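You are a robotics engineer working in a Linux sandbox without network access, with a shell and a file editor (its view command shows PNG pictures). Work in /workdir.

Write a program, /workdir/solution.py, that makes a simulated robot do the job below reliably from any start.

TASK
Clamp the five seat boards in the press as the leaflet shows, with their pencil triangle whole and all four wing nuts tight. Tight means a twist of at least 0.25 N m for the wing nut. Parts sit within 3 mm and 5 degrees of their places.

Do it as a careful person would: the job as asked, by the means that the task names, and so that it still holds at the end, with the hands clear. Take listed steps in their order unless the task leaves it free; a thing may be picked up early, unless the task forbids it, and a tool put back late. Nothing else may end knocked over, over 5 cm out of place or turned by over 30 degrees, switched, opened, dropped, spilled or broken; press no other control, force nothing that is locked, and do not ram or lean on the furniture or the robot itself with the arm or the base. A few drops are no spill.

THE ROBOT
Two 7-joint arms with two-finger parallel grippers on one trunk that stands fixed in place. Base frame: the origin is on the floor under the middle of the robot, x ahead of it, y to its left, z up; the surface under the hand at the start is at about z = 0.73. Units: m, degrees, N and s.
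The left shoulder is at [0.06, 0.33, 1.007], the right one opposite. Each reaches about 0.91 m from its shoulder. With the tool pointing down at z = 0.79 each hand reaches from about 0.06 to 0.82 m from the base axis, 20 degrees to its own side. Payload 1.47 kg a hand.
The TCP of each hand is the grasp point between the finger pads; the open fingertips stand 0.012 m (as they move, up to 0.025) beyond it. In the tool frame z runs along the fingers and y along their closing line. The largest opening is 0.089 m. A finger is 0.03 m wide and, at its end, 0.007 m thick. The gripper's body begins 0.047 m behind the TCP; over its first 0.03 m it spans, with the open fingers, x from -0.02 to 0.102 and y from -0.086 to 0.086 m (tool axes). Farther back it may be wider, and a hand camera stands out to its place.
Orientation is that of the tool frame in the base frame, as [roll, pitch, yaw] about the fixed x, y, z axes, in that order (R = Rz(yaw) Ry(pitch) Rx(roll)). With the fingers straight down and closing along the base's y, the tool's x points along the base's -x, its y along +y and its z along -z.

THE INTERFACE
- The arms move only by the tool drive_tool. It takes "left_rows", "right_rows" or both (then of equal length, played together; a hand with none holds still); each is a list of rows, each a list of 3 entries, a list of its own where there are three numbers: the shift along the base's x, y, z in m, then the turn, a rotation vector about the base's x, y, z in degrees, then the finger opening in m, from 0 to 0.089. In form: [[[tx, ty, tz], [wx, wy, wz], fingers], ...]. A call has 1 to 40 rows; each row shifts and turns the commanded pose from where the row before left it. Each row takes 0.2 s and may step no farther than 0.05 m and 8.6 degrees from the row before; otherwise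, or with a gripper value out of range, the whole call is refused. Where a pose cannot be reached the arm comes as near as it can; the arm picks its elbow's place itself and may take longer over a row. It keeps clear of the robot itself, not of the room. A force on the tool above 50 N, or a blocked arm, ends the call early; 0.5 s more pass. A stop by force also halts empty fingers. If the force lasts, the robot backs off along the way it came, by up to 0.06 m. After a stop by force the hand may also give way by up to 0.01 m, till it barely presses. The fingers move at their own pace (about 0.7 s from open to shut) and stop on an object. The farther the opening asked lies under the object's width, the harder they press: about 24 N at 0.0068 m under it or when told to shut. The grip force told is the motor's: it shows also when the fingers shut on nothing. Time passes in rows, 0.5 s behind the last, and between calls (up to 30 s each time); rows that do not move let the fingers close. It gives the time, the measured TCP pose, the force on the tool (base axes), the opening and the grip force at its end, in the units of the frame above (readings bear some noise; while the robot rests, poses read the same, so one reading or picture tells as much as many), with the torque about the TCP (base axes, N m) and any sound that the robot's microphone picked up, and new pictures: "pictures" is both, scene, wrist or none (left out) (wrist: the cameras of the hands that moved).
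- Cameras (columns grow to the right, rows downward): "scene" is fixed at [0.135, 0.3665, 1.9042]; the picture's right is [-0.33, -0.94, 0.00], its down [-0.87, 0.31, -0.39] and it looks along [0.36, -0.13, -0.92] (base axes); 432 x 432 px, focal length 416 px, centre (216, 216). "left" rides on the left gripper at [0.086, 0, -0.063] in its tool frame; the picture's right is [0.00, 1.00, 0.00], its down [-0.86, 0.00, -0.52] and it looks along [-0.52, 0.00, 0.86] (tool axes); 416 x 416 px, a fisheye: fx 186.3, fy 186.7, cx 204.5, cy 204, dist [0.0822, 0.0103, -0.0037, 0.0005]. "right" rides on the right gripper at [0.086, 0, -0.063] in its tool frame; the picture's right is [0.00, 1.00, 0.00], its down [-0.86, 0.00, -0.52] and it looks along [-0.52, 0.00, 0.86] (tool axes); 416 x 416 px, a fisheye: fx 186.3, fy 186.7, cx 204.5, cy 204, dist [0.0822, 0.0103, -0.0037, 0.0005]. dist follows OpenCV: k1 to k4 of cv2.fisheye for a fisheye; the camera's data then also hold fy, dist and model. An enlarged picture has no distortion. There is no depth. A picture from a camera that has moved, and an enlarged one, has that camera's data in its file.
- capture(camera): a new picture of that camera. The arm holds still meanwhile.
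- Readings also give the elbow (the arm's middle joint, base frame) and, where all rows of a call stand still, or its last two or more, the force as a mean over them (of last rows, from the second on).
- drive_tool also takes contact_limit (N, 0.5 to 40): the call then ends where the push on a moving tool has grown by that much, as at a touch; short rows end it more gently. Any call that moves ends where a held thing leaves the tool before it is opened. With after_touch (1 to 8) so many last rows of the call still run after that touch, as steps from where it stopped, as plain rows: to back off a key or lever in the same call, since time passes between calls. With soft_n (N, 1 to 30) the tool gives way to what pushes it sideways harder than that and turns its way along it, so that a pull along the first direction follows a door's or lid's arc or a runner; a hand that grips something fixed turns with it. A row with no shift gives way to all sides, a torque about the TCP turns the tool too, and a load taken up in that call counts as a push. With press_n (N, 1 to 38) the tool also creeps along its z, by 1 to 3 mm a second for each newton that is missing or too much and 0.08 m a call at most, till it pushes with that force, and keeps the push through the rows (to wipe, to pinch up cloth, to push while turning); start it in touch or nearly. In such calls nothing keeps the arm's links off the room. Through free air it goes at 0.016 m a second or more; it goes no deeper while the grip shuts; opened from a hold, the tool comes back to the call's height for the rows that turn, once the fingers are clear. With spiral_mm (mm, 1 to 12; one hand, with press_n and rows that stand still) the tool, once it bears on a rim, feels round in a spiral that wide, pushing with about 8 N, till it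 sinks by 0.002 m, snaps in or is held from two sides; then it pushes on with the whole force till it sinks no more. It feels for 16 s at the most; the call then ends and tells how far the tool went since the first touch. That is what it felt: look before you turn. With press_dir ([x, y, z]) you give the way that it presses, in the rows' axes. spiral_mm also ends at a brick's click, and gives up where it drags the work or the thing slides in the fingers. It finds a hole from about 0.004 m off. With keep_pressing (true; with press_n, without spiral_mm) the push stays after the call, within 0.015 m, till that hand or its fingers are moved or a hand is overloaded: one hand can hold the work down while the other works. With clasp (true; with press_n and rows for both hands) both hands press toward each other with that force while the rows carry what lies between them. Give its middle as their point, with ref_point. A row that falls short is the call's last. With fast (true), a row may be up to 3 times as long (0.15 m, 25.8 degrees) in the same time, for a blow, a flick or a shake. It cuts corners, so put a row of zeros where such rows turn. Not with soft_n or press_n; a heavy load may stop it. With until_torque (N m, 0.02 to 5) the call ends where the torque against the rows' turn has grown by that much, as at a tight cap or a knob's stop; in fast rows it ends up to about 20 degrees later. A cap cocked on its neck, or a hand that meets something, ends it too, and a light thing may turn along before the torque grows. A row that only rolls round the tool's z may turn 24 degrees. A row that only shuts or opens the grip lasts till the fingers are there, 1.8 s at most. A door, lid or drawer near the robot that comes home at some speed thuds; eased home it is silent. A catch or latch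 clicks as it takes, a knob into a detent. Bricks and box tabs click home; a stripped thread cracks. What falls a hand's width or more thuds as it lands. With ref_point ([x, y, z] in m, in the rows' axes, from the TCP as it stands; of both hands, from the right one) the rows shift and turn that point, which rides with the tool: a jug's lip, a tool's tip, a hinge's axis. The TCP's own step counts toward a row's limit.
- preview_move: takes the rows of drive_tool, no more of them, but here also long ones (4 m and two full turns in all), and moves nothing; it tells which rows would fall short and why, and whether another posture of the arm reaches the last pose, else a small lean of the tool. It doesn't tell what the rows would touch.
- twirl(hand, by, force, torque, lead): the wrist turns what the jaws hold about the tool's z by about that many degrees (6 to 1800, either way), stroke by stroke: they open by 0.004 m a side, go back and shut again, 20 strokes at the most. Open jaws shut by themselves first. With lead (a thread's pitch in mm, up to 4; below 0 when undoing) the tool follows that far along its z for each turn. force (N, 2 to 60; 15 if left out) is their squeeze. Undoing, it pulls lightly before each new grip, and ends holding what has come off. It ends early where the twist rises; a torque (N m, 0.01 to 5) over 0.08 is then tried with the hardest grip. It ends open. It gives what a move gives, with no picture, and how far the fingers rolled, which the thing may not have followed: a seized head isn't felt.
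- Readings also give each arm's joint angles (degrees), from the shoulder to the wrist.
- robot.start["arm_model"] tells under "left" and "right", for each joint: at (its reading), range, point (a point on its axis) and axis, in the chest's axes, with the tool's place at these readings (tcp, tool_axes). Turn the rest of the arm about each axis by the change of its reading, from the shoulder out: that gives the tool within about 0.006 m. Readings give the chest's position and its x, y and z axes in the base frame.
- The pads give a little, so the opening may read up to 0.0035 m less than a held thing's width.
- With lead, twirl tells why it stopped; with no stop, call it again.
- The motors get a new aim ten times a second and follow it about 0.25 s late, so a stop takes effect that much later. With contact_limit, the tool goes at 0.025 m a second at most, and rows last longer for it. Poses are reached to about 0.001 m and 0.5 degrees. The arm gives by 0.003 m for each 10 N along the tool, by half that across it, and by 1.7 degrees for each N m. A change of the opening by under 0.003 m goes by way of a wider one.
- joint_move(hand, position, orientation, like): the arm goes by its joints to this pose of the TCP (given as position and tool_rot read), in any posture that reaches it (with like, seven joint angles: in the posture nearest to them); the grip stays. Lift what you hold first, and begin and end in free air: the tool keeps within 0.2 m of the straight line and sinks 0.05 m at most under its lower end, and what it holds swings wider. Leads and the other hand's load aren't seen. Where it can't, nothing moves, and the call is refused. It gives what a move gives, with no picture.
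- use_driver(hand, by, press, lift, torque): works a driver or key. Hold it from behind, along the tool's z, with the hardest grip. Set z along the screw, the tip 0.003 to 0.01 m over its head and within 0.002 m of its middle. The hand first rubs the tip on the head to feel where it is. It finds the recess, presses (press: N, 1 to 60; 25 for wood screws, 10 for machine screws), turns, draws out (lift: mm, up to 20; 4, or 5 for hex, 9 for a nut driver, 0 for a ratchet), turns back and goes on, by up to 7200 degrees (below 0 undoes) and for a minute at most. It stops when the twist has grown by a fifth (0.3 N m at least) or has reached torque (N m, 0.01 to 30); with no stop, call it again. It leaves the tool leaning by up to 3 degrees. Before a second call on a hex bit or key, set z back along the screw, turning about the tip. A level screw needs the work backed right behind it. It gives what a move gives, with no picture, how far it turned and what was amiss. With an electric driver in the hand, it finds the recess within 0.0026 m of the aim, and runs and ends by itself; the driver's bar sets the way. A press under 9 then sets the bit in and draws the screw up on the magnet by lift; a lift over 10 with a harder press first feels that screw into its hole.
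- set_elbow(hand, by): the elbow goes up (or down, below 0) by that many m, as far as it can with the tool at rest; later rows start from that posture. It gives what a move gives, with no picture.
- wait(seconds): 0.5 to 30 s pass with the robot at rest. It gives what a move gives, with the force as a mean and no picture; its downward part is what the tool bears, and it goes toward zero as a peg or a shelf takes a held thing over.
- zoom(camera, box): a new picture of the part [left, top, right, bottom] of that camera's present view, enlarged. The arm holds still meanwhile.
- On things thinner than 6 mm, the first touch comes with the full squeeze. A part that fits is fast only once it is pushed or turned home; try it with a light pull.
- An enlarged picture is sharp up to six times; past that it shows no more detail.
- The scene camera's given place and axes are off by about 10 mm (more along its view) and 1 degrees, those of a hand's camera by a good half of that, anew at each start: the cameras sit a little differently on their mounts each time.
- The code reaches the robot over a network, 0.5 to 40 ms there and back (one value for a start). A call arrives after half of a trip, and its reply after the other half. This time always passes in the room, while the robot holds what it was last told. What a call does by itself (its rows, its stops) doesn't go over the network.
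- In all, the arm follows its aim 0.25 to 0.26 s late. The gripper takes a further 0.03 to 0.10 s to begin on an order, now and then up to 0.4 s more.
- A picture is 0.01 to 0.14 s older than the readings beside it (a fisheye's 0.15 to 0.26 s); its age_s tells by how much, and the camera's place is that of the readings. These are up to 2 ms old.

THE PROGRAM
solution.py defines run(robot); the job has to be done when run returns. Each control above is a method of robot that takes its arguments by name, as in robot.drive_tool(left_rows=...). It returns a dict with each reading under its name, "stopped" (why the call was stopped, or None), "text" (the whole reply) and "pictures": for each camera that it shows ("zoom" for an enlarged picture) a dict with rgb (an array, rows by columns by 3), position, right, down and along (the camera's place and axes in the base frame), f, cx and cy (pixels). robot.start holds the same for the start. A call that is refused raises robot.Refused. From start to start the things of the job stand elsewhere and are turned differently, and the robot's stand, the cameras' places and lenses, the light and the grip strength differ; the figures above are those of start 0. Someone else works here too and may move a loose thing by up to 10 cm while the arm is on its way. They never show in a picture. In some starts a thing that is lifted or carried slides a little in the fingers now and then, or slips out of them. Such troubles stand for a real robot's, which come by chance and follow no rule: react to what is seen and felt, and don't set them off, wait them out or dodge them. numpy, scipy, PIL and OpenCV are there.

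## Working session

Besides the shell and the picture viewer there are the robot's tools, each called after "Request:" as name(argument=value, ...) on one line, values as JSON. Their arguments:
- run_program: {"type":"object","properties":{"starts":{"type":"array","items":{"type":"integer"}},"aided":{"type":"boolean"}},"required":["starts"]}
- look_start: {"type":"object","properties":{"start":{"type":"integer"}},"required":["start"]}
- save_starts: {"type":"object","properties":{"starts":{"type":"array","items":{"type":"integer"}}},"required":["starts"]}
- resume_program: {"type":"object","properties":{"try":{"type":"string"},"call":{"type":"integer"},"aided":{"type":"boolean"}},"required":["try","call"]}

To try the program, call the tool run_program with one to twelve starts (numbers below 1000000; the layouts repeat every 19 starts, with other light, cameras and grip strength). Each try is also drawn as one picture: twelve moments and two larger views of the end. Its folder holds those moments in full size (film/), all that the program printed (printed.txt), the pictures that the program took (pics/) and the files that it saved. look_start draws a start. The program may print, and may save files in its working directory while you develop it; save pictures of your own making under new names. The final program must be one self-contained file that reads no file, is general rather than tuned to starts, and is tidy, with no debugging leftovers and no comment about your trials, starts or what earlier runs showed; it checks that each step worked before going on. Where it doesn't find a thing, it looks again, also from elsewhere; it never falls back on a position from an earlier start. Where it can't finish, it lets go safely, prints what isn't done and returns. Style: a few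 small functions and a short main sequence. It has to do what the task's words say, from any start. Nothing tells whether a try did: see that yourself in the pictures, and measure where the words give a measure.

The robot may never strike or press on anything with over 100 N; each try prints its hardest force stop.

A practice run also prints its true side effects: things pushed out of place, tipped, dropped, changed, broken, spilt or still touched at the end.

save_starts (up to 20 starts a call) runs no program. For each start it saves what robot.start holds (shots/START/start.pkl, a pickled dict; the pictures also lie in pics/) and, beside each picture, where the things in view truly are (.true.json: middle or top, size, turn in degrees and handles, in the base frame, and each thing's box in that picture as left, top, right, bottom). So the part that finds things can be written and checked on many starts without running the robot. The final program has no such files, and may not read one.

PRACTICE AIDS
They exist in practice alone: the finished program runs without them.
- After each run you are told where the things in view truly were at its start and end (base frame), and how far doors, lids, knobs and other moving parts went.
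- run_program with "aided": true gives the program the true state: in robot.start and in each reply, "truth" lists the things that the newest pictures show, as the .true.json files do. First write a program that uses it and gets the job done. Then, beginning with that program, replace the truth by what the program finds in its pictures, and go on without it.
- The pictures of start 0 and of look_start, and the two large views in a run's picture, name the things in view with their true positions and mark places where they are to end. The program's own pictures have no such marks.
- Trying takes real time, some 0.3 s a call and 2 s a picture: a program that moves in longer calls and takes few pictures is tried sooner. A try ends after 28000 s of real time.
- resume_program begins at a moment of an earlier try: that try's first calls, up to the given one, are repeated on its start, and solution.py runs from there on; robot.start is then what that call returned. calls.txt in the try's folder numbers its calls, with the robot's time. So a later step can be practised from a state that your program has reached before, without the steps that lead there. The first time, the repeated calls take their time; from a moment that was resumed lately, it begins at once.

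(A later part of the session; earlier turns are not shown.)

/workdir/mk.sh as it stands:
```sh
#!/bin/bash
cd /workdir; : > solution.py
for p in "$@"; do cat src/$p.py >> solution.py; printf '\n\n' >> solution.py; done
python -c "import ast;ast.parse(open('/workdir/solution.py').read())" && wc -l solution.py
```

View /workdir/m.png

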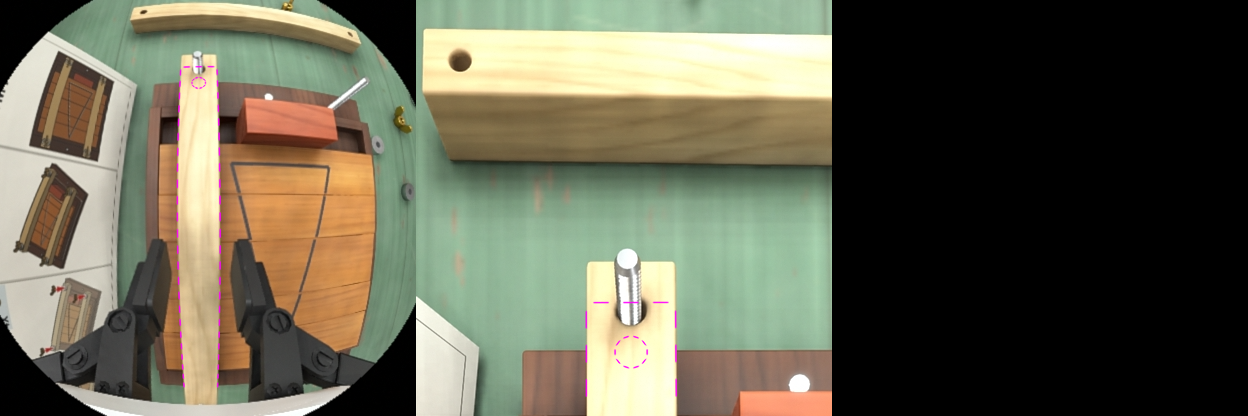

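```bash
cd /workdir; ls; cat m.sh; cat final.py; wc -l src/*.py
```

```text
barfit.pkl
cal.pkl
cal1.py
cal2.py
cal3.py
dev.py
final.py
fitm.py
fix4.npy
lg.sh
lt.sh
m.jpg
m.png
m.sh
m2.png
mk.sh
mont.py
off.py
p1.txt
p2.txt
pics
probe.txt
runs
shots
show.py
solution.py
src
src_bak1
src_bak2
start0
sub.py
t2.py
t3.py
t4.py
t5.py
t6.py
t7.py
t8.py
t9.py
t_15.py
t_all.py
t_b.py
t_bar2.py
t_barfit.py
t_bars.py
t_cal.py
t_cases.py
t_dbg.py
t_dbg2.py
t_dim.py
t_ex.py
t_g.py
t_h217.py
t_j.py
t_lost.py
t_map.py
t_plan.py
t_sc.py
t_table.py
t_tint.py
t_tint2.py
t_turn.py
t_w.py
t_way.py
t_x.py
tints.pkl
tr.sh
worlds.pkl
worlds.py
z4.npy
./mk.sh a_base b_shapes c_map d_bench e_plan f_work g_steps h_lost i_main z_dev ${1:-x_main}
import re,ast,sys
parts='a_base b_shapes c_map d_bench e_plan f_work g_steps h_lost i_main'.split()
text='\n\n\n'.join(''.join(l for l in open(f'src/{p}.py') if not l.lstrip().startswith('log(')).strip('\n') for p in parts)+'\n'
tree=ast.parse(text)
open(sys.argv[1] if len(sys.argv)>1 else 'solution.py','w').write(text)
print(len(text.splitlines()),'lines')
for n,l in enumerate(text.splitlines(),1):
    if len(l)>110: print('LONG',n,len(l),l.strip()[:70])
import builtins,symtable
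names={n.id for n in ast.walk(tree) if isinstance(n,ast.Name) and isinstance(n.ctx,ast.Load)}|{n.attr for n in ast.walk(tree) if isinstance(n,ast.Attribute) and isinstance(n.ctx,ast.Load)}
top=symtable.symtable(text,'s','exec'); defined={s.get_name() for s in top.get_symbols() if s.is_assigned() or s.is_imported() or s.is_namespace()}
def walk(t):
    for s in t.get_symbols():
        if s.is_global() and s.is_referenced() and s.get_name() not in defined and not hasattr(builtins,s.get_name()): print('UNDEFINED',t.get_name(),s.get_name())
    for c in t.get_children(): walk(c)
walk(top)
for d in defined-names-{'run'}: print('UNUSED global',d)
for f in ast.walk(tree):
    if isinstance(f,ast.FunctionDef):
        if f.name not in names and not f.name.startswith('__') and f.name!='run': print('UNUSED def',f.name)
        loads={n.id for n in ast.walk(f) if isinstance(n,ast.Name) and isinstance(n.ctx,ast.Load)}
        stores={n.id for n in ast.walk(f) if isinstance(n,ast.Name) and isinstance(n.ctx,ast.Store)}|{a.arg for a in f.args.args}
        for s in stores-loads-{'_','self'}: print('UNUSED local',f.name,s)
        if f.end_lineno-f.lineno>30: print('BIG',f.name,f.end_lineno-f.lineno)
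for a in {n.attr for n in ast.walk(tree) if isinstance(n,ast.Attribute) and isinstance(n.ctx,ast.Store)}-names: print('UNUSED attr',a)
   381 src/a_base.py
   267 src/b_shapes.py
    90 src/c_map.py
   333 src/d_bench.py
   228 src/e_plan.py
   236 src/f_work.py
   279 src/g_steps.py
   274 src/h_lost.py
    41 src/i_main.py
    42 src/x0.py
    59 src/x1.py
    13 src/x_bar.py
    75 src/x_drop.py
    48 src/x_main.py
    79 src/x_probe.py
    10 src/x_survey.py
    23 src/x_tight.py
    91 src/z_dev.py
  2569 total
```

```bash
cd /workdir; cp -r src src_bak3; python final.py; grep -n "log(" solution.py; sed -n 1,700p solution.py
```

```text
2122 lines
UNDEFINED top self
UNDEFINED top points
UNDEFINED top margin
UNDEFINED top enters
UNDEFINED top leaves
223:    logs = np.log(colours + 3.0)
"""Clamp five seat boards in the press: boards, wedge, bars, washers, wing nuts.

Units are metres, degrees and newtons, in the robot's base frame. A part's frame has its
origin in the middle of its foot, x along its length and z up.
"""
import collections
import functools
import itertools

import cv2
import numpy as np
from scipy.ndimage import gaussian_filter, gaussian_filter1d, grey_erosion, maximum_filter, maximum_filter1d
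from scipy.optimize import least_squares
from scipy.spatial import ConvexHull
from scipy.spatial.transform import Rotation

TABLE = 0.73
X, Y, Z = np.eye(3)

# The press, in its own frame: x away from the robot, y to the left, z up from the table.
PLATE = (0.246, 0.350)
TRAY = (0.222, 0.250)
FLOOR, RIM, RIM_WIDTH, STUD_TOP = 0.022, 0.034, 0.012, 0.0855
STUDS = [(x, y) for x in (0.075, -0.075) for y in (0.152, -0.152)]
# The thread's pitch, a seated nut's height, and the twist aimed at: twice what is asked, in N m.
PITCH, NUT_SEAT, TIGHT = 0.00125, 0.0758, 0.5

# The arm and the hand.
ARM_FOLDED, ARM_SPAN, WRIST_BACK, WRIST_ASIDE = 0.245, 0.642, 0.247, 0.076
WIDE_OPEN, CLEAR_OF_WINGS = 0.089, 0.058
CAMERA = np.array([0.086, 0, -0.063])


class Trouble(Exception):
    """A step went wrong in a way that a fresh look and another try may mend."""


# ---------------------------------------------------------------- geometry

def turn(axis, degrees=1.0):
    return Rotation.from_rotvec(np.multiply(axis, degrees), degrees=True).as_matrix()


def turn_between(start, end):
    return Rotation.from_matrix(end @ start.T).as_rotvec(degrees=True)


def wrap(degrees, period=360):
    return (degrees + period / 2) % period - period / 2


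def bearing(vector):
    return np.degrees(np.arctan2(vector[..., 1], vector[..., 0]))


def unit(vector):
    return vector / (np.linalg.norm(vector, axis=-1, keepdims=True) + 1e-12)


class Pose:
    """A rigid frame. `a @ b` chains two frames; `a(points)` maps points out of a frame."""

    def __init__(self, p=(0, 0, 0), R=np.eye(3)):
        self.p, self.R = np.array(p, float), R

    def __matmul__(self, other):
        return Pose(self(other.p), self.R @ other.R)

    def __call__(self, points):
        return np.asarray(points) @ self.R.T + self.p

    def inverse(self):
        return Pose(-self.p @ self.R, self.R.T)

    def shifted(self, by):
        return Pose(self.p + by, self.R)

    def turned(self, R, about):
        return Pose(about + R @ (self.p - about), R @ self.R)

    def is_near(self, other, distance, degrees):
        return (np.linalg.norm(self.p - other.p) < distance
                and np.linalg.norm(turn_between(self.R, other.R)) < degrees)

    @property
    def yaw(self):
        return bearing(self.R[:, 0])


def flat(x, y, z=TABLE, yaw=0.0):
    return Pose((x, y, z), turn(Z, yaw))


def tool_axes(heading, lean=(0, 0, 0)):
    """Fingers down with the camera towards `heading`, then leant by a level rotation vector."""
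    return turn(lean) @ turn(Z, heading) @ turn(X, 180)


def heading_and_lean(R):
    axis = np.cross(-Z, R[:, 2])
    lean = unit(axis) * np.degrees(np.arctan2(np.linalg.norm(axis), -R[2, 2]))
    return bearing(turn(-lean) @ R[:, 0]), lean


class Box:
    def __init__(self, pose, low, high):
        low, high = np.minimum(low, high), np.maximum(low, high)
        self.pose, self.half = Pose(pose((low + high) / 2), pose.R), (high - low) / 2

    def corners(self):
        return self.pose(np.array(list(itertools.product((-1, 1), repeat=3))) * self.half)

    def contains(self, point):
        return (np.abs(self.pose.inverse()(point)) < self.half).all()

    def crossing(self, start, step, margin):
        """At which multiples of their steps lines enter the box and leave it."""
        half, start, step = self.half + margin, self.pose.inverse()(start), step @ self.pose.R + 1e-12
        a, b = (-half - start) / step, (half - start) / step
        return np.minimum(a, b).max(-1), np.maximum(a, b).min(-1)

    def hides(self, eye, points, margin):
        enters, leaves = self.crossing(eye, points - eye, margin)
        return np.maximum(enters, 0) < np.minimum(leaves, 1)

    def top(self, points, margin):
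        """The height of the box over or under each point; 0 where there is none."""
        enters, leaves = self.crossing(points * (1, 1, 0), Z, margin)
        return np.where(enters < leaves, leaves - margin, 0)


def gaps(these, those):
    """For each of `those` boxes, its least distance from `these` along a separating axis."""
    (p, a, g), (q, b, h) = [[np.array(column) for column in
                             zip(*[(box.pose.p, box.pose.R.T, box.half) for box in boxes])]
                            for boxes in (these, those)]
    a, b = np.broadcast_arrays(a[:, None], b[None])
    crossed = np.cross(a[:, :, :, None], b[:, :, None]).reshape(*a.shape[:2], 9, 3)
    axes = np.concatenate([a, b, unit(crossed + 1e-7)], 2).swapaxes(2, 3)
    apart = np.abs((q - p[:, None])[:, :, None] @ axes)
    apart -= g[:, None, None] @ np.abs(a @ axes) + h[None, :, None] @ np.abs(b @ axes)
    return apart.max((2, 3)).min(0)


def fingertip(opening):
    """How far the fingertips stand beyond the TCP."""
    return np.interp(opening, (0, 0.02, 0.035, 0.05, 0.07, 0.089),
                     (0.0243, 0.0248, 0.0242, 0.0225, 0.0183, 0.012))


def hand_boxes(pose, opening):
    """Finger pads, finger backs and knuckles, then the body, the camera and the wrist."""
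    tip, gap = fingertip(opening), opening / 2
    finger = [((-0.016, gap, tip - 0.04), (0.016, gap + 0.007, tip)),
              ((-0.013, gap, tip - 0.055), (0.013, gap + 0.015, tip - 0.010)),
              ((-0.009, gap, -0.09), (0.009, 0.058 + 0.65 * gap, tip - 0.055))]
    sides = [np.multiply(box, (1, side, 1)) for box in finger for side in (1, -1)]
    rest = [((-0.027, -0.053, -0.09), (0.027, 0.053, -0.046)),
            ((-0.058, -0.053, -0.20), (0.04, 0.053, -0.083)),
            ((0.075, -0.014, -0.10), (0.112, 0.014, -0.058)),
            ((-0.07, -0.07, -0.33), (0.07, 0.07, -0.19))]
    return [Box(pose, *box) for box in sides + rest]


@functools.cache
def hand_corners(opening):
    return np.array([box.corners() for box in hand_boxes(Pose(), opening)])


def lowest_point(pose, opening):
    """How low the hand comes; its body counts as lower than it is, since it must never touch."""
    heights = pose(hand_corners(opening))[..., 2].min(1)
    return min(heights.min(), heights[6:].min() - 0.006)


# ---------------------------------------------------------------- pictures

class View:
    """A hand camera's picture. `mount` holds the camera's lever from the TCP and its twist."""

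    def __init__(self, picture, hand):
        self.rgb = picture["rgb"]
        self.focal = np.array([picture["f"], picture.get("fy", picture["f"])])
        self.centre = np.array([picture["cx"], picture["cy"]]) - 0.5
        self.lens = picture["dist"] if picture.get("model") == "fisheye" else None
        self.given = camera_axes(picture)
        self.tool, self.opening = hand.pose, hand.width
        self.green = np.clip(greenest(self.rgb), hand.green - 0.05, hand.green + 0.05)
        self.mount(hand.mount)

    def mount(self, mount):
        self.eye = self.tool.p + self.given @ mount[:3]
        self.axes = self.given @ Rotation.from_rotvec(mount[3:]).as_matrix()

    def project(self, points):
        q = (points - self.eye) @ self.axes
        if self.lens is None:
            return q[..., :2] / np.maximum(q[..., 2:], 1e-4) * self.focal + self.centre
        angle = np.arctan2(np.linalg.norm(q[..., :2], axis=-1), q[..., 2])
        radius = angle * np.polyval([*self.lens[::-1], 1], angle ** 2)
        return unit(q[..., :2]) * radius[..., None] * self.focal + self.centre

    def sees(self, points, boxes=()):
        """Which points lie in the picture, hidden neither by the hand nor by `boxes`."""
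        pixels = self.project(points)
        seen = ((pixels > 2) & (pixels < len(self.rgb) - 3)).all(-1)
        seen &= unit(points - self.eye) @ self.axes[:, 2] > 0.48
        for box in hand_boxes(self.tool, self.opening)[:7] + list(boxes):
            seen &= ~box.hides(self.eye, points, 0.0015)
        return seen

    def colours(self, pixels):
        pixels = pixels.astype(np.float32)
        return cv2.remap(self.rgb.astype(np.float32), pixels[..., 0], pixels[..., 1],
                         cv2.INTER_LINEAR)

    def tint(self, colours):
        """Redness and blueness beyond those of the table."""
        return against_green(colours) - self.green


def against_green(colours):
    logs = np.log(colours + 3.0)
    return logs[..., ::2] - logs[..., 1:2]


def greenest(rgb):
    """The redness and blueness of a picture's greenest parts, which are those of the table."""
    pixels = cv2.resize(rgb, (52, 52), interpolation=cv2.INTER_AREA).reshape(-1, 3)
    lit = against_green(pixels[pixels[:, 1] >= min(30, np.median(pixels[:, 1]))])
    return np.median(lit[np.argsort(lit.max(1))[:len(lit) // 6]], 0)


def camera_axes(picture):
    axes = np.array([picture["right"], picture["down"], picture["along"]]).T
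    return Rotation.from_matrix(axes).as_matrix()


# ---------------------------------------------------------------- one arm

class Hand:
    def __init__(self, robot, name):
        self.robot, self.name = robot, name
        self.side = 1 if name == "left" else -1
        start = robot.start
        self.shoulder = np.add(start["arm_model"][name]["point"][0], start["chest position"])
        self.read(start)
        self.opening = WIDE_OPEN
        picture = start["pictures"][name]
        self.mount = np.r_[(picture["position"] - self.pose.p) @ camera_axes(picture), 0, 0, 0]
        self.green = greenest(picture["rgb"])
        self.lens, self.press = View(picture, self), None

    def read(self, reply):
        angles = reply[self.name + "_tool_rot"]
        self.pose = Pose(reply[self.name + "_position"],
                         Rotation.from_euler("xyz", angles, degrees=True).as_matrix())
        self.joints = np.array(reply[self.name + "_joint angles"])
        wrist = self.arm_bearing(self.pose.p) + self.side * self.joints[6]
        self.heading = wrist + wrap(heading_and_lean(self.pose.R)[0] - wrist)
        self.width = reply[self.name + "_width"]
        self.force = np.array(reply[self.name + "_ft_force"])
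        self.torque = np.array(reply[self.name + "_wrist_torque"])
        self.stopped = reply["stopped"]

    def arm_bearing(self, point):
        return bearing(point - self.shoulder)

    def wrist(self, pose):
        """The way from the shoulder to the wrist for this pose of the tool: across it and along it."""
        arm = pose.p - self.shoulder
        return np.linalg.norm(arm @ pose.R[:, :2], axis=-1) - WRIST_ASIDE, arm @ pose.R[:, 2] - WRIST_BACK

    def stretch(self, pose):
        return np.hypot(*self.wrist(pose))

    def twist(self, pose):
        """How far the arm's last joint is from its middle at this pose of the tool."""
        return np.abs(bearing((pose.p - self.shoulder) @ pose.R))

    def overbend(self, pose):
        """By how many degrees the wrist would be too near to straight, where the arm may flip."""
        bend = np.arctan2(*self.wrist(pose)) - np.arccos(np.minimum(self.stretch(pose) / ARM_SPAN, 1))
        return np.maximum(15 - np.degrees(bend), 0)

    def strain(self, pose):
        """A cost for how awkward a pose is for the arm."""
        return self.twist(pose) / 200 + 3 * max(self.stretch(pose) - 0.6, 0) + self.overbend(pose) / 12

    def reaches(self, pose):
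        return self.twist(pose) < 150 and ARM_FOLDED < self.stretch(pose) < ARM_SPAN

    def spin(self, heading, goal):
        """The turn from a heading to the goal's, the way round that the wrist's joint allows."""
        arm, end = self.arm_bearing(goal.p), heading_and_lean(goal.R)[0]
        return wrap(end - heading) if abs(wrap(end - heading)) < 15 else arm + wrap(end - arm) - heading

    def path(self, start, heading, goal, step):
        """Poses a row apart from start to goal."""
        lean, end_lean = heading_and_lean(start.R)[1], heading_and_lean(goal.R)[1]
        spin = self.spin(heading, goal)
        swing = np.hypot(spin, np.linalg.norm(end_lean - lean))
        rows = int(max(np.linalg.norm(goal.p - start.p) / step, swing / min(2 + 300 * step, 7.5))) + 1
        return [Pose(start.p + (goal.p - start.p) * s,
                     tool_axes(heading + spin * s, lean + (end_lean - lean) * s))
                for s in np.arange(1, rows + 1) / rows]

    def route(self, *goals, step=0.045):
        poses, heading = [self.pose], self.heading
        for goal in goals:
            for pose in self.path(poses[-1], heading, goal, step):
                heading += wrap(heading_and_lean(pose.R)[0] - heading)
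                poses.append(pose)
        return poses[1:]

    def drive(self, poses, openings=None, **options):
        """Play the poses as rows. Returns whether all of them ran."""
        openings = openings or itertools.repeat(self.opening)
        rows = [[(b.p - a.p).round(6).tolist(), turn_between(a.R, b.R).round(4).tolist(), float(opening)]
                for a, b, opening in zip([self.pose] + poses, poses, openings)]
        for first in range(0, len(rows), 40):
            reply = self.robot.drive_tool(**{self.name + "_rows": rows[first:first + 40]}, **options)
            self.read(reply)
            if self.stopped:
                return False
        return True

    def move(self, *goals, step=0.045):
        poses = self.route(*goals, step=step)
        if not self.drive(poses + poses[-1:]):
            raise Trouble(f"the {self.name} hand was stopped: {self.stopped}")

    def shift(self, by):
        self.move(self.pose.shifted(by), step=0.02)

    def settle(self, goal, within=0.002):
        """Move to the goal, and again if the arm misses it."""
        for _ in range(3):
            self.move(goal, step=0.02)
            miss = np.linalg.norm(goal.p - self.pose.p)
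            if miss < within:
                break
        if miss > 0.004:
            raise Trouble(f"the {self.name} hand falls short of its goal")

    def feel(self, *goals, limit, step=0.004):
        """Go slowly. Returns whether the hand got there untouched."""
        poses = self.route(*goals, step=step)
        return self.drive(poses + poses[-1:], contact_limit=limit)

    def bear_down(self, force, poses=(), **options):
        """Press straight down with this force, and keep it up through the poses."""
        self.drive([self.pose] * 3 + list(poses), press_n=force, press_dir=[0, 0, -1], **options)

    def fingers(self, opening):
        self.opening = opening
        self.drive([self.pose] * 2)

    def capture(self):
        return View(self.robot.capture(camera=self.name)["pictures"][self.name], self)
< truncated lines 368-433 >
...rs)[:, axes], 0.006)


def ring(radius, centre, count=10):
    """The edges of a circle on a part's top, or at height 0 on its underside."""
    points, normal = circle(radius, np.array(centre), count), Z if centre[2] else -Z
    return np.array([(p, q, normal, normal) for p, q in zip(points, points[1:])])


class Shape:
    """Solids and circles. A shape with a tint is an outline: it shows by its colour alone."""

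    def __init__(self, solids, rings=(), tint=None):
        self.solids, self.rings, self.tint = solids, list(rings), tint

    def edges(self, eye):
        """The ends of the edges that show from `eye`, running clockwise round each solid."""
        shown = [edges[:, :2] for edges in self.rings if (eye - edges[0, 0]) @ edges[0, 2] > 0]
        shown.append(np.zeros((0, 2, 3)))
        for solid in self.solids:
            ends, normals = solid.edges[:, :2], solid.edges[:, 2:]
            middle = ends.mean(1)
            facing = (normals * (eye - middle)[:, None]).sum(2) > 0
            keep = facing[:, 0] != facing[:, 1]
            if self.tint is None:
                keep |= facing[:, 0] & ((normals[:, 0] * normals[:, 1]).sum(1) < 0.6)
            for other in self.solids:
                if other is not solid:
                    keep &= ~other.hides(eye, middle)
            outward = np.cross(ends[:, 1] - ends[:, 0], middle - eye)
            clockwise = (outward * normals.sum(1)).sum(1) > 0
            shown.append(np.where(clockwise[:, None, None], ends, ends[:, ::-1])[keep])
        return np.concatenate(shown)


def press_shape():
    walls = [block(RIM_WIDTH, TRAY[1] + 2 * RIM_WIDTH, FLOOR, RIM, x=s * (TRAY[0] + RIM_WIDTH) / 2)
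             for s in (1, -1)]
    walls += [block(TRAY[0], RIM_WIDTH, FLOOR, RIM, y=s * (TRAY[1] + RIM_WIDTH) / 2)
              for s in (1, -1)]
    return Shape([block(*PLATE, 0, FLOOR)] + walls,
                 [ring(0.003, (x, y, STUD_TOP), 12) for x, y in STUDS])


PRESS = press_shape()
PRESS_OUTLINE = Shape([Solid(np.vstack([solid.edges[:, 0] for solid in PRESS.solids]))], tint=(1, 0))
LEAFLET = Shape([prism([(0, 0), (0.002, 0), (0.07, 0.11), (0.068, 0.11)], 0.425)], tint=(0.7, 0.7))


class Kind:
    """A kind of part. `suits` tells from redness and blueness how well a colour suits it.
    `ups` are the directions in it that may be up when it is set down; the earlier, the better."""

    def __init__(self, name, size, tint, suits, ups, solids=None, rings=(), pencil=None):
        self.name, self.size, self.suits = name, np.array(size), suits
        solids = [block(size[0], size[1], 0, size[2])] if solids is None else solids
        self.shape, self.pencil = Shape(solids, rings), pencil
        self.outline = Shape(solids, tint=unit(np.array(tint))) if solids else self.shape
        middles = [solid.edges[:, :2].mean(1) for solid in solids] or [rings[0][:, 0]]
        self.skin = np.vstack([0.7 * points + 0.3 * points.mean(0) for points in middles])
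        self.edges = np.vstack([solid.edges for solid in solids] + list(rings))
        self.middle = self.size * Z / 2
        self.rests = [self.resting(up) for up in ups]

    def resting(self, up):
        """The part's pose on a floor at height 0, with this direction up and its middle over the origin."""
        R = turn(X, 180) if up[2] < -0.99 else Rotation.align_vectors(Z, up)[0].as_matrix()
        return Pose(np.r_[-R[:2] @ self.middle, -(self.edges[:, :2] @ R[2]).min()], R)

    def twins(self):
        """The turns that leave the part looking the same, its pencil lines apart."""
        flips = (0,) if self in (WEDGE, NUT) else (0, 180)
        return [Pose().turned(turn(Z, spin) @ turn(X, flip), self.middle)
                for flip in flips for spin in range(0, 360, 5 if self is WASHER else 180)]

    def paint(self, view, colours):
        """How well each colour suits this kind. Wood may be bleached by glare."""
        red, green = colours[..., 0], colours[..., 1]
        glare = ramp(red, 225, 245) * (ramp(red - green, 35, 60) if self in BOARDS else self is BAR)
        return np.maximum(self.suits(*np.moveaxis(view.tint(colours), -1, 0)), glare)

    def box(self, pose):
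        return Box(pose, self.size * (-0.5, -0.5, 0), self.size * (0.5, 0.5, 1))


def ramp(value, none, full):
    return np.clip((value - none) / (full - none), 0, 1)


def board_kind(index):
    """A seat board, with points on its share of the pencil triangle, whose tip lies to +y."""
    width, edge = BOARD_WIDTHS[index], sum(BOARD_WIDTHS[:index])
    depths = np.linspace(max(edge + 0.005, 0.012), min(edge + width - 0.005, 0.198), 12)
    pencil = [(side * 0.245 * (depth - 0.0067), edge + width / 2 - depth, 0.02)
              for depth in depths for side in (1, -1)]
    return Kind(f"board {index + 1}", (0.22, width, 0.02), (0.62, -0.37),
                lambda red, blue: ramp(red, 0.2, 0.34) * ramp(blue, 0, -0.13),
                (Z, X, -X, Y, -Y, -Z), pencil=np.array(pencil))


BOARD_WIDTHS = (0.048, 0.036, 0.052, 0.040, 0.044)
BOARDS = [board_kind(index) for index in range(5)]
WEDGE_END = [(s * y, z) for y, z in ((0.01, 0), (0.015, 0.01), (0.015, 0.046)) for s in (1, -1)]
WEDGE = Kind("wedge", (0.08, 0.03, 0.046), (0.8, -0.05),
             lambda red, blue: ramp(red + blue, 0.35, 0.55) * ramp(red, 0.4, 0.6), (Z, X, -X, Y, -Z),
             [prism(WEDGE_END, 0.08, (1, 0, 2))])
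BAR = Kind("bar", (0.338, 0.03, 0.026), (0.33, -0.08),
           lambda red, blue: ramp(red - blue, 0.1, 0.25) * ramp(red, 0.65, 0.45), (Z, X, -X, Y),
           rings=[ring(0.0055, (x, 0, z)) for z in (0.026, 0) for x in (0.152, -0.152)])
BAR_ENDS = [[(s * x, y, 0.026) for x in (0.125, 0.14, 0.162) for y in (0.008, -0.008)] for s in (1, -1)]
WASHER = Kind("washer", (0.026, 0.026, 0.008), (0.24, 0.22),
              lambda red, blue: ramp(blue, -0.05, 0.08) * ramp(abs(red - blue), 0.25, 0.12), (Z, Y), [],
              [ring(r, (0, 0, z), count) for z in (0.008, 0) for r, count in ((0.0128, 24), (0.0046, 10))])
WING = np.array([(6, 2), (14, 3), (21.5, 11.5), (21, 19), (18, 21.2), (12.7, 21.2), (6, 9)]) / 1000
WING_TIP = np.array([0, 0, 0.0135])
NUT = Kind("wing nut", (0.044, 0.017, 0.022), (0.33, -0.8),
           lambda red, blue: ramp(-blue - 0.75 * red, 0.03, 0.25) * ramp(red, 0, 0.1),
           [turn(X, tilt) @ Z for tilt in (0, 32, 122, 180)],
           [cone(0.0085, 0.008, 0.0106)] + [prism(WING * (s, 1), 0.0036) for s in (1, -1)],
           [ring(0.0043, (0, 0, z)) for z in (0.0106, 0)])


# ---------------------------------------------------------------- fitting shapes to pictures

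class Edges:
    """How strong the picture's edges are across those of a posed shape, within `reach`."""

    def __init__(self, view, shape, pose, reach, boxes=()):
        ends = shape.edges(pose.inverse()(view.eye))
        pixels = view.project(pose(ends))
        keep = view.sees(pose(ends), boxes).all(1)
        keep &= np.linalg.norm(pixels[:, 1] - pixels[:, 0], axis=1) > 2
        self.view, self.points, pixels = view, ends[keep].mean(1), pixels[keep]
        self.lengthwise = np.abs(unit(ends[keep, 1] - ends[keep, 0])[:, 0]) > 0.6
        middle, ends = pose(self.points), pose(ends[keep])
        self.pixels = view.project(middle)
        self.normals = unit(pixels[:, 1] - pixels[:, 0]) @ [[0, -1], [1, 0]]
        aside = middle + 0.001 * unit(np.cross(ends[:, 1] - ends[:, 0], middle - view.eye))
        self.scale = 1000 * np.abs(((view.project(aside) - self.pixels) * self.normals).sum(1))
        self.faint = 0.05 if shape.tint is None else 0.15
        self.offsets, self.strength = np.linspace(-reach, reach, 3), np.zeros((0, 3))
        if not keep.any():
            return
        step = 0.6 / np.median(self.scale)
        self.offsets = step * np.arange(-int(reach / step) - 3, int(reach / step) + 4)
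        along = np.linspace(pixels[:, 0], pixels[:, 1], 12)[1:-1, :, None]
        across = (self.normals * self.scale[:, None])[:, None] * self.offsets[:, None]
        colours = np.mean([view.colours(start + across) for start in along], 0)
        if shape.tint is None:
            slope = gaussian_filter1d(np.sqrt(colours), 1.8, 1, 1, mode="nearest")
            self.strength = np.linalg.norm(slope, axis=2)
        else:
            slope = gaussian_filter1d(view.tint(colours) @ shape.tint, 2.2, 1, 1, mode="nearest")
            self.strength = np.maximum(-10 * slope, 0)

    def shift(self, pose):
        """How far each edge moves across itself, in metres, when the shape has this pose."""
        return ((self.view.project(pose(self.points)) - self.pixels) * self.normals).sum(1) / self.scale

    def on_edges(self):
        """Which of the shape's edges lie on the strongest edge of their profile, or nearly so."""
        leeway = max(1.01 * (self.offsets[1] - self.offsets[0]), 0.0003) + 0.005 * np.abs(self.points[:, :1])
        here = (self.strength * (np.abs(self.offsets) < leeway)).max(1)
        far_end = ~self.lengthwise & (np.abs(self.points[:, 0]) > 0.1)
        least = np.maximum(self.faint, 0.15 * far_end * np.percentile(np.r_[here, 0], 75))
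        return (here > least) & (here > 0.6 * self.strength.max(1))

    def peaks(self):
        """The offset of the likeliest edge in each profile, and whether there is one."""
        left, middle, right = self.strength[:, :-2], self.strength[:, 1:-1], self.strength[:, 2:]
        nearness = np.exp(-1.2 * (self.offsets[1:-1] / self.offsets[-1]) ** 2)
        score = middle * nearness * (middle >= np.maximum(left, right))
        best = np.arange(len(score)), score.argmax(1)
        bend = np.minimum(left[best] - 2 * middle[best] + right[best], -1e-9)
        between = np.clip(0.5 * (left[best] - right[best]) / bend, -0.5, 0.5)
        step = self.offsets[1] - self.offsets[0]
        return self.offsets[best[1] + 1] + between * step, score[best] > self.faint


def search(view, shape, model, spans, boxes=()):
    """The three numbers, each within its span, for which model(numbers) lies best on edges."""
    probe = Edges(view, shape, model(np.zeros(3)), 0.001, boxes)
    if len(probe.points) < 4:
        return np.zeros(3)
    slopes = np.array([probe.shift(model(row / 10)) * 10 for row in np.diag(spans)])
    reaches = np.abs(slopes).max(1)
    edges = Edges(view, shape, model(np.zeros(3)), min(reaches.sum(), 1.6 * reaches.max()), boxes)
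    step = edges.offsets[1] - edges.offsets[0]
    counts = np.clip(reaches / (1.5 * step), 1, 13).astype(int)
    blur = max(1, 0.4 * (reaches / counts).max() / step)
    merit = gaussian_filter1d(edges.strength / (edges.strength + 0.25), blur, 1)
    grid = np.array(list(itertools.product(*[np.linspace(-1, 1, 2 * n + 1) for n in counts])))
    index = np.clip((grid @ slopes - edges.offsets[0]) / step + 0.5, 0, len(edges.offsets) - 1)
    return grid[merit[np.arange(len(merit)), index.astype(int)].sum(1).argmax()] * spans


def refine(views, shape, model, guess, spans, reaches=(0.002, 0.001), boxes=()):
    """The model's numbers by least squares on the nearest edges, within ever smaller reaches."""
    for reach in reaches:
        edges = [Edges(view, shape, model(guess), reach, boxes) for view in views]
        peaks, found = map(np.concatenate, zip(*[e.peaks() for e in edges]))
        slack = np.concatenate([reach / 7 + 0.4 / e.scale for e in edges])

        def misses(numbers):
            pose = model(numbers)
            return (np.concatenate([e.shift(pose) for e in edges]) - peaks) / slack

        guess = least_squares(lambda x: np.r_[misses(x)[found], 0.5 * x / spans], guess,
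                              x_scale=spans, loss="cauchy", max_nfev=25).x
    return guess


def agreement(views, shape, pose, boxes=(), trust=0):
    """The share of a shape's visible edges that the pictures bear out, lengthwise and across.
    With trust, it is not held against the shape that its ends are hidden."""
    edges = [Edges(view, shape, pose, 0.003, boxes) for view in views]
    borne = np.concatenate([e.on_edges() for e in edges])
    lengthwise = np.concatenate([e.lengthwise for e in edges])
    sides, ends = borne[lengthwise], np.r_[borne[~lengthwise], [1] * trust]
    return np.sqrt(sides.sum() / max(len(sides), 3) * ends.sum() / max(len(ends), 3))


def sliding(pose):
    """The model of a thing that may shift and turn on its support."""
    return lambda n: Pose(pose.p + (n[0], n[1], 0), turn(Z, n[2]) @ pose.R)


def painted(views, kind, points, boxes):
    """How well the colour at each visible point suits a kind of part."""
    colours = [view.colours(view.project(points)[None])[0, view.sees(points, boxes)] for view in views]
    return np.concatenate([kind.paint(view, seen) for view, seen in zip(views, colours)])


def locate(views, kind, model, spans, boxes=(), trust=0):
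    """The pose within the spans at which a part fits the pictures best, and how well.
    Trust is for a part that is expected there: a washer may then mirror any colour."""
    spans, view, fits = np.array(spans), views[0], []
    guesses = [np.zeros(3)] if trust else []
    for shape in dict.fromkeys([kind.outline, kind.shape]):
        numbers = search(view, shape, model, spans, boxes)
        guesses.append(refine(views, shape, model, numbers, spans, (0.003,), boxes))
    for numbers in guesses:
        pose = model(refine(views, kind.shape, model, numbers, spans, boxes=boxes))
        skin = painted([view], kind, pose(kind.skin), boxes)
        colour = skin.sum() / max(len(skin), 1) * (2 if kind.size[0] < 0.05 else 1.25)
        ends = [painted(views, kind, pose(end), boxes) for end in BAR_ENDS if kind is BAR]
        colour = min([1, colour] + [2.2 * end.mean() for end in ends if len(end) > 2])
        colour = 1 if trust and kind is WASHER else colour
        fits.append((pose, agreement(views, kind.shape, pose, boxes, trust) * colour))
    return max(fits, key=lambda fit: fit[1])


def pencil_shade(view, kind, pose, boxes=()):
    """How much darker than the wood beside them this board's pencil lines show."""
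    lines = pose(kind.pencil[:, None] + np.outer((0, -0.005, 0.005), X))
    red = view.colours(view.project(lines))[view.sees(lines, boxes).all(1), :, 0] + 1
    return np.mean(1 - red[:, 0] / red[:, 1:].min(1)) if len(red) > 5 else 0


# ---------------------------------------------------------------- finding things

class Map:
    """A picture laid out on a level plane."""
    STEP = 0.002

    def __init__(self, view, centre, half, height, boxes=()):
        steps = np.arange(-int(half / self.STEP), int(half / self.STEP) + 1) * self.STEP
        grid = np.meshgrid(centre[0] + steps, centre[1] + steps, TABLE + height)
        self.points = np.stack(grid, -1)[:, :, 0]
        self.view, self.seen = view, view.sees(self.points, boxes)
        self.colours = view.colours(view.project(self.points))
        self.tint = view.tint(self.colours)

    def on_table(self, pose):
        """Whether the work table's green shows near this place."""
```

Request:
run_program(starts=[312,300,301,302,303,304], aided=false)

```text
start 312: the program ran to its end; ended at 1943 s after 978 calls; force stops 0; side effects: none; picture: runs/032_start312/film.png
truly, at the start (base frame, m): seat board middle [0.735, 0.513, 0.74], turned 3.0 degrees; seat board middle [0.917, 0.45, 0.74], turned -95.0 degrees; seat board middle [0.554, 0.509, 0.74], turned -8.0 degrees; seat board middle [0.655, 0.523, 0.74], turned -172.0 degrees; seat board middle [0.385, 0.41, 0.74], turned -141.0 degrees; wedge block middle [0.797, -0.372, 0.753], turned -87.0 degrees; clamping bar middle [0.63, -0.075, 0.743], turned -1.0 degrees; clamping bar middle [0.695, -0.171, 0.743], turned -4.0 degrees; thick washer middle [0.506, -0.244, 0.734], turned 56.0 degrees; thick washer middle [0.413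, -0.058, 0.734], turned -122.0 degrees; thick washer middle [0.424, -0.281, 0.734], turned -126.0 degrees; thick washer middle [0.906, -0.164, 0.734], turned 13.0 degrees; wing nut middle [0.515, 0.08, 0.741], turned 42.0 degrees; wing nut middle [0.766, -0.225, 0.741], turned 172.0 degrees; wing nut middle [0.686, -0.262, 0.741], turned -140.0 degrees; wing nut middle [0.563, -0.38, 0.741], turned -75.0 degrees
truly, at the end (base frame, m): seat board middle [0.695, 0.248, 0.762], turned -90.0 degrees; seat board middle [0.694, 0.206, 0.762], turned -90.0 degrees; seat board middle [0.694, 0.162, 0.762], turned -90.0 degrees; seat board middle [0.694, 0.116, 0.762], turned -90.0 degrees; seat board middle [0.694, 0.074, 0.762], turned -90.0 degrees; wedge block middle [0.696, 0.037, 0.775], turned -90.0 degrees; clamping bar middle [0.62, 0.146, 0.785], turned -90.0 degrees; clamping bar middle [0.77, 0.147, 0.785], turned -90.0 degrees; thick washer middle [0.771, 0.298, 0.802], turned -68.0 degrees; thick washer middle [0.77, -0.005, 0.802], turned -92.0 degrees; thick washer middle [0.62, -0.005, 0.802], turned 87.0 degrees; wing nut middle [0.77, 0.299, 0.817], turned -17.0 degrees; wing nut middle [0.77, -0.005, 0.816], turned -174.0 degrees; wing nut middle [0.62, -0.005, 0.816], turned 133.0 degrees; wing nut middle [0.62, 0.299, 0.817], turned 166.0 degrees; back post middle [0.583, -0.623, 0.744], turned -90.0 degrees
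Not finished: the wing nut is not between the fingers.
Not yet in place: nothing. The wing nuts are not yet tight.

start 300: the program ran to its end; ended at 1603 s after 833 calls; force stops 0; side effects: none; picture: runs/032_start300/film.png
truly, at the start (base frame, m): seat board middle [0.453, 0.482, 0.74], turned -147.0 degrees; seat board middle [0.819, 0.497, 0.74], turned -170.0 degrees; seat board middle [0.403, 0.228, 0.74], turned -169.0 degrees; seat board middle [0.73, 0.458, 0.74], turned -171.0 degrees; seat board middle [0.601, 0.473, 0.74], turned 10.0 degrees; wedge block middle [0.901, -0.128, 0.753], turned 47.0 degrees; clamping bar middle [0.668, -0.092, 0.743], turned -2.0 degrees; clamping bar middle [0.657, -0.147, 0.743], turned 0.0 degrees; thick washer middle [0.318, -0.046, 0.734], turned -71.0 degrees; thick washer middle [0.643, -0.341, 0.734], turned 56.0 degrees; thick washer middle [0.813, -0.318, 0.734], turned -175.0 degrees; thick washer middle [0.72, -0.228, 0.734], turned 7.0 degrees; wing nut middle [0.423, 0.032, 0.741], turned 123.0 degrees; wing nut middle [0.739, -0.352, 0.741], turned -165.0 degrees; wing nut middle [0.558, -0.21, 0.741], turned -118.0 degrees; wing nut middle [0.324, -0.151, 0.741], turned 125.0 degrees
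truly, at the end (base frame, m): seat board middle [0.644, 0.248, 0.762], turned -90.0 degrees; seat board middle [0.644, 0.206, 0.762], turned -90.0 degrees; seat board middle [0.645, 0.162, 0.762], turned -90.0 degrees; seat board middle [0.644, 0.116, 0.762], turned -90.0 degrees; seat board middle [0.644, 0.074, 0.762], turned -90.0 degrees; wedge block middle [0.645, 0.037, 0.775], turned 90.0 degrees; clamping bar middle [0.72, 0.148, 0.785], turned -90.0 degrees; clamping bar middle [0.57, 0.147, 0.785], turned 90.0 degrees; thick washer middle [0.72, -0.005, 0.801], turned 93.0 degrees; thick washer middle [0.57, -0.005, 0.802], turned -161.0 degrees; thick washer middle [0.571, 0.299, 0.802], turned 80.0 degrees; wing nut middle [0.72, -0.005, 0.816], turned 85.0 degrees; wing nut middle [0.57, -0.005, 0.816], turned 148.0 degrees; wing nut middle [0.57, 0.299, 0.817], turned 154.0 degrees; wing nut middle [0.72, 0.299, 0.817], turned -173.0 degrees; back post middle [0.533, -0.623, 0.744], turned -90.0 degrees

start 301: the program ran to its end; ended at 1500 s after 755 calls; force stops 0; side effects: none; picture: runs/032_start301/film.png
truly, at the start (base frame, m): seat board middle [0.658, 0.413, 0.74], turned -4.0 degrees; seat board middle [0.915, 0.436, 0.74], turned -13.0 degrees; seat board middle [0.398, 0.242, 0.74], turned -101.0 degrees; seat board middle [0.765, 0.434, 0.74], turned 166.0 degrees; seat board middle [0.532, 0.433, 0.74], turned 12.0 degrees; wedge block middle [0.921, -0.284, 0.753], turned 135.0 degrees; clamping bar middle [0.669, -0.187, 0.743], turned 1.0 degrees; clamping bar middle [0.644, -0.254, 0.743], turned -1.0 degrees; thick washer middle [0.477, -0.077, 0.734], turned -158.0 degrees; thick washer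 middle [0.827, -0.425, 0.734], turned -112.0 degrees; thick washer middle [0.41, -0.014, 0.734], turned 67.0 degrees; thick washer middle [0.332, -0.182, 0.734], turned -156.0 degrees; wing nut middle [0.41, -0.124, 0.741], turned 108.0 degrees; wing nut middle [0.688, -0.354, 0.741], turned 106.0 degrees; wing nut middle [0.478, -0.381, 0.741], turned -148.0 degrees; wing nut middle [0.581, -0.31, 0.741], turned 57.0 degrees
truly, at the end (base frame, m): seat board middle [0.645, 0.148, 0.762], turned -90.0 degrees; seat board middle [0.644, 0.106, 0.762], turned -90.0 degrees; seat board middle [0.645, 0.062, 0.762], turned -90.0 degrees; seat board middle [0.644, 0.016, 0.762], turned -90.0 degrees; seat board middle [0.645, -0.026, 0.762], turned -90.0 degrees; wedge block middle [0.645, -0.063, 0.775], turned 90.0 degrees; clamping bar middle [0.721, 0.047, 0.785], turned -90.0 degrees; clamping bar middle [0.57, 0.048, 0.785], turned 90.0 degrees; thick washer middle [0.72, 0.2, 0.802], turned -124.0 degrees; thick washer middle [0.571, -0.105, 0.802], turned -88.0 degrees; thick washer middle [0.571, 0.199, 0.802], turned -129.0 degrees; wing nut middle [0.72, 0.199, 0.817], turned 161.0 degrees; wing nut middle [0.57, -0.105, 0.816], turned 161.0 degrees; wing nut middle [0.72, -0.105, 0.817], turned -133.0 degrees; wing nut middle [0.57, 0.199, 0.817], turned 97.0 degrees; back post middle [0.533, -0.723, 0.744], turned -90.0 degrees

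start 302: the program ran to its end; ended at 1554 s after 786 calls; force stops 0; side effects: none; picture: runs/032_start302/film.png
truly, at the start (base frame, m): seat board middle [0.661, 0.385, 0.74], turned -2.0 degrees; seat board middle [0.844, 0.394, 0.74], turned -169.0 degrees; seat board middle [0.399, 0.181, 0.74], turned -17.0 degrees; seat board middle [0.75, 0.351, 0.74], turned -180.0 degrees; seat board middle [0.568, 0.406, 0.74], turned -13.0 degrees; wedge block middle [0.392, -0.301, 0.753], turned 57.0 degrees; clamping bar middle [0.657, -0.181, 0.743], turned 0.0 degrees; clamping bar middle [0.772, -0.471, 0.743], turned 5.0 degrees; thick washer middle [0.552, -0.477, 0.734], turned 100.0 degrees; thick washer middle [0.642, -0.268, 0.734], turned -132.0 degrees; thick washer middle [0.712, -0.313, 0.734], turned 147.0 degrees; thick washer middle [0.713, -0.233, 0.734], turned -81.0 degrees; wing nut middle [0.446, -0.024, 0.741], turned 105.0 degrees; wing nut middle [0.749, -0.381, 0.741], turned -8.0 degrees; wing nut middle [0.457, -0.224, 0.741], turned 102.0 degrees; wing nut middle [0.549, -0.368, 0.741], turned -6.0 degrees
truly, at the end (base frame, m): seat board middle [0.645, 0.148, 0.762], turned -90.0 degrees; seat board middle [0.645, 0.106, 0.762], turned -90.0 degrees; seat board middle [0.646, 0.062, 0.762], turned -90.0 degrees; seat board middle [0.644, 0.016, 0.762], turned -90.0 degrees; seat board middle [0.644, -0.026, 0.762], turned -90.0 degrees; wedge block middle [0.646, -0.063, 0.775], turned 90.0 degrees; clamping bar middle [0.57, 0.048, 0.785], turned 90.0 degrees; clamping bar middle [0.721, 0.046, 0.785], turned 90.0 degrees; thick washer middle [0.72, 0.198, 0.802], turned 143.0 degrees; thick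 washer middle [0.571, 0.2, 0.802], turned -88.0 degrees; thick washer middle [0.721, -0.105, 0.802], turned 164.0 degrees; thick washer middle [0.57, -0.105, 0.802], turned -43.0 degrees; wing nut middle [0.57, 0.199, 0.817], turned 154.0 degrees; wing nut middle [0.57, -0.105, 0.816], turned -38.0 degrees; wing nut middle [0.72, 0.199, 0.817], turned 159.0 degrees; wing nut middle [0.72, -0.105, 0.816], turned -38.0 degrees

start 303: the program ran to its end; ended at 1475 s after 777 calls; force stops 0; side effects: none; picture: runs/032_start303/film.png
truly, at the start (base frame, m): seat board middle [0.651, 0.432, 0.74], turned 1.0 degrees; seat board middle [0.873, 0.459, 0.74], turned -29.0 degrees; seat board middle [0.343, 0.39, 0.74], turned 120.0 degrees; seat board middle [0.726, 0.381, 0.74], turned 175.0 degrees; seat board middle [0.535, 0.378, 0.74], turned -3.0 degrees; wedge block middle [0.783, -0.467, 0.753], turned -62.0 degrees; clamping bar middle [0.639, -0.16, 0.743], turned -1.0 degrees; clamping bar middle [0.64, -0.369, 0.743], turned 94.0 degrees; thick washer middle [0.731, -0.328, 0.734], turned 73.0 degrees; thick washer middle [0.403, -0.277, 0.734], turned 60.0 degrees; thick washer middle [0.706, -0.257, 0.734], turned -34.0 degrees; thick washer middle [0.578, -0.277, 0.734], turned 131.0 degrees; wing nut middle [0.335, -0.191, 0.741], turned 3.0 degrees; wing nut middle [0.4, -0.169, 0.741], turned 80.0 degrees; wing nut middle [0.909, -0.353, 0.741], turned -148.0 degrees; wing nut middle [0.744, -0.208, 0.741], turned 173.0 degrees
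truly, at the end (base frame, m): seat board middle [0.646, 0.148, 0.762], turned -90.0 degrees; seat board middle [0.646, 0.106, 0.762], turned -90.0 degrees; seat board middle [0.645, 0.062, 0.762], turned -90.0 degrees; seat board middle [0.646, 0.016, 0.762], turned -90.0 degrees; seat board middle [0.645, -0.026, 0.762], turned -90.0 degrees; wedge block middle [0.644, -0.063, 0.775], turned -90.0 degrees; clamping bar middle [0.571, 0.047, 0.785], turned 90.0 degrees; clamping bar middle [0.721, 0.046, 0.785], turned -90.0 degrees; thick washer middle [0.72, -0.105, 0.802], turned 81.0 degrees; thick washer middle [0.719, 0.199, 0.802], turned 98.0 degrees; thick washer middle [0.57, -0.106, 0.802], turned -9.0 degrees; thick washer middle [0.57, 0.199, 0.802], turned 175.0 degrees; wing nut middle [0.57, 0.199, 0.817], turned -34.0 degrees; wing nut middle [0.72, 0.199, 0.817], turned 162.0 degrees; wing nut middle [0.57, -0.105, 0.816], turned 132.0 degrees; wing nut middle [0.72, -0.105, 0.816], turned 142.0 degrees

start 304: the program ran to its end; ended at 1541 s after 807 calls; force stops 0; side effects: none; picture: runs/032_start304/film.png
truly, at the start (base frame, m): seat board middle [0.654, 0.53, 0.74], turned 6.0 degrees; seat board middle [0.807, 0.587, 0.74], turned -3.0 degrees; seat board middle [0.404, 0.156, 0.74], turned -169.0 degrees; seat board middle [0.726, 0.535, 0.74], turned 180.0 degrees; seat board middle [0.467, 0.523, 0.74], turned -125.0 degrees; wedge block middle [0.908, -0.218, 0.753], turned 23.0 degrees; clamping bar middle [0.657, -0.031, 0.743], turned 0.0 degrees; clamping bar middle [0.74, -0.094, 0.743], turned 3.0 degrees; thick washer middle [0.759, -0.163, 0.734], turned 165.0 degrees; thick washer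 middle [0.454, -0.012, 0.734], turned -164.0 degrees; thick washer middle [0.42, -0.174, 0.734], turned -110.0 degrees; thick washer middle [0.584, -0.332, 0.734], turned -67.0 degrees; wing nut middle [0.333, -0.017, 0.741], turned 95.0 degrees; wing nut middle [0.61, -0.252, 0.741], turned -63.0 degrees; wing nut middle [0.492, -0.127, 0.741], turned 174.0 degrees; wing nut middle [0.398, -0.236, 0.741], turned 53.0 degrees
truly, at the end (base frame, m): seat board middle [0.645, 0.298, 0.762], turned -90.0 degrees; seat board middle [0.645, 0.256, 0.762], turned -90.0 degrees; seat board middle [0.646, 0.212, 0.762], turned -90.0 degrees; seat board middle [0.644, 0.166, 0.762], turned -90.0 degrees; seat board middle [0.645, 0.124, 0.762], turned -90.0 degrees; wedge block middle [0.646, 0.087, 0.775], turned 90.0 degrees; clamping bar middle [0.719, 0.196, 0.785], turned -90.0 degrees; clamping bar middle [0.57, 0.197, 0.785], turned 90.0 degrees; thick washer middle [0.57, 0.044, 0.802], turned -168.0 degrees; thick washer middle [0.721, 0.348, 0.802], turned -112.0 degrees; thick washer middle [0.569, 0.349, 0.802], turned 28.0 degrees; wing nut middle [0.72, 0.349, 0.817], turned -176.0 degrees; wing nut middle [0.57, 0.045, 0.816], turned -32.0 degrees; wing nut middle [0.72, 0.045, 0.816], turned 97.0 degrees; wing nut middle [0.57, 0.349, 0.817], turned 170.0 degrees; back post middle [0.533, -0.573, 0.744], turned -90.0 degrees
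```

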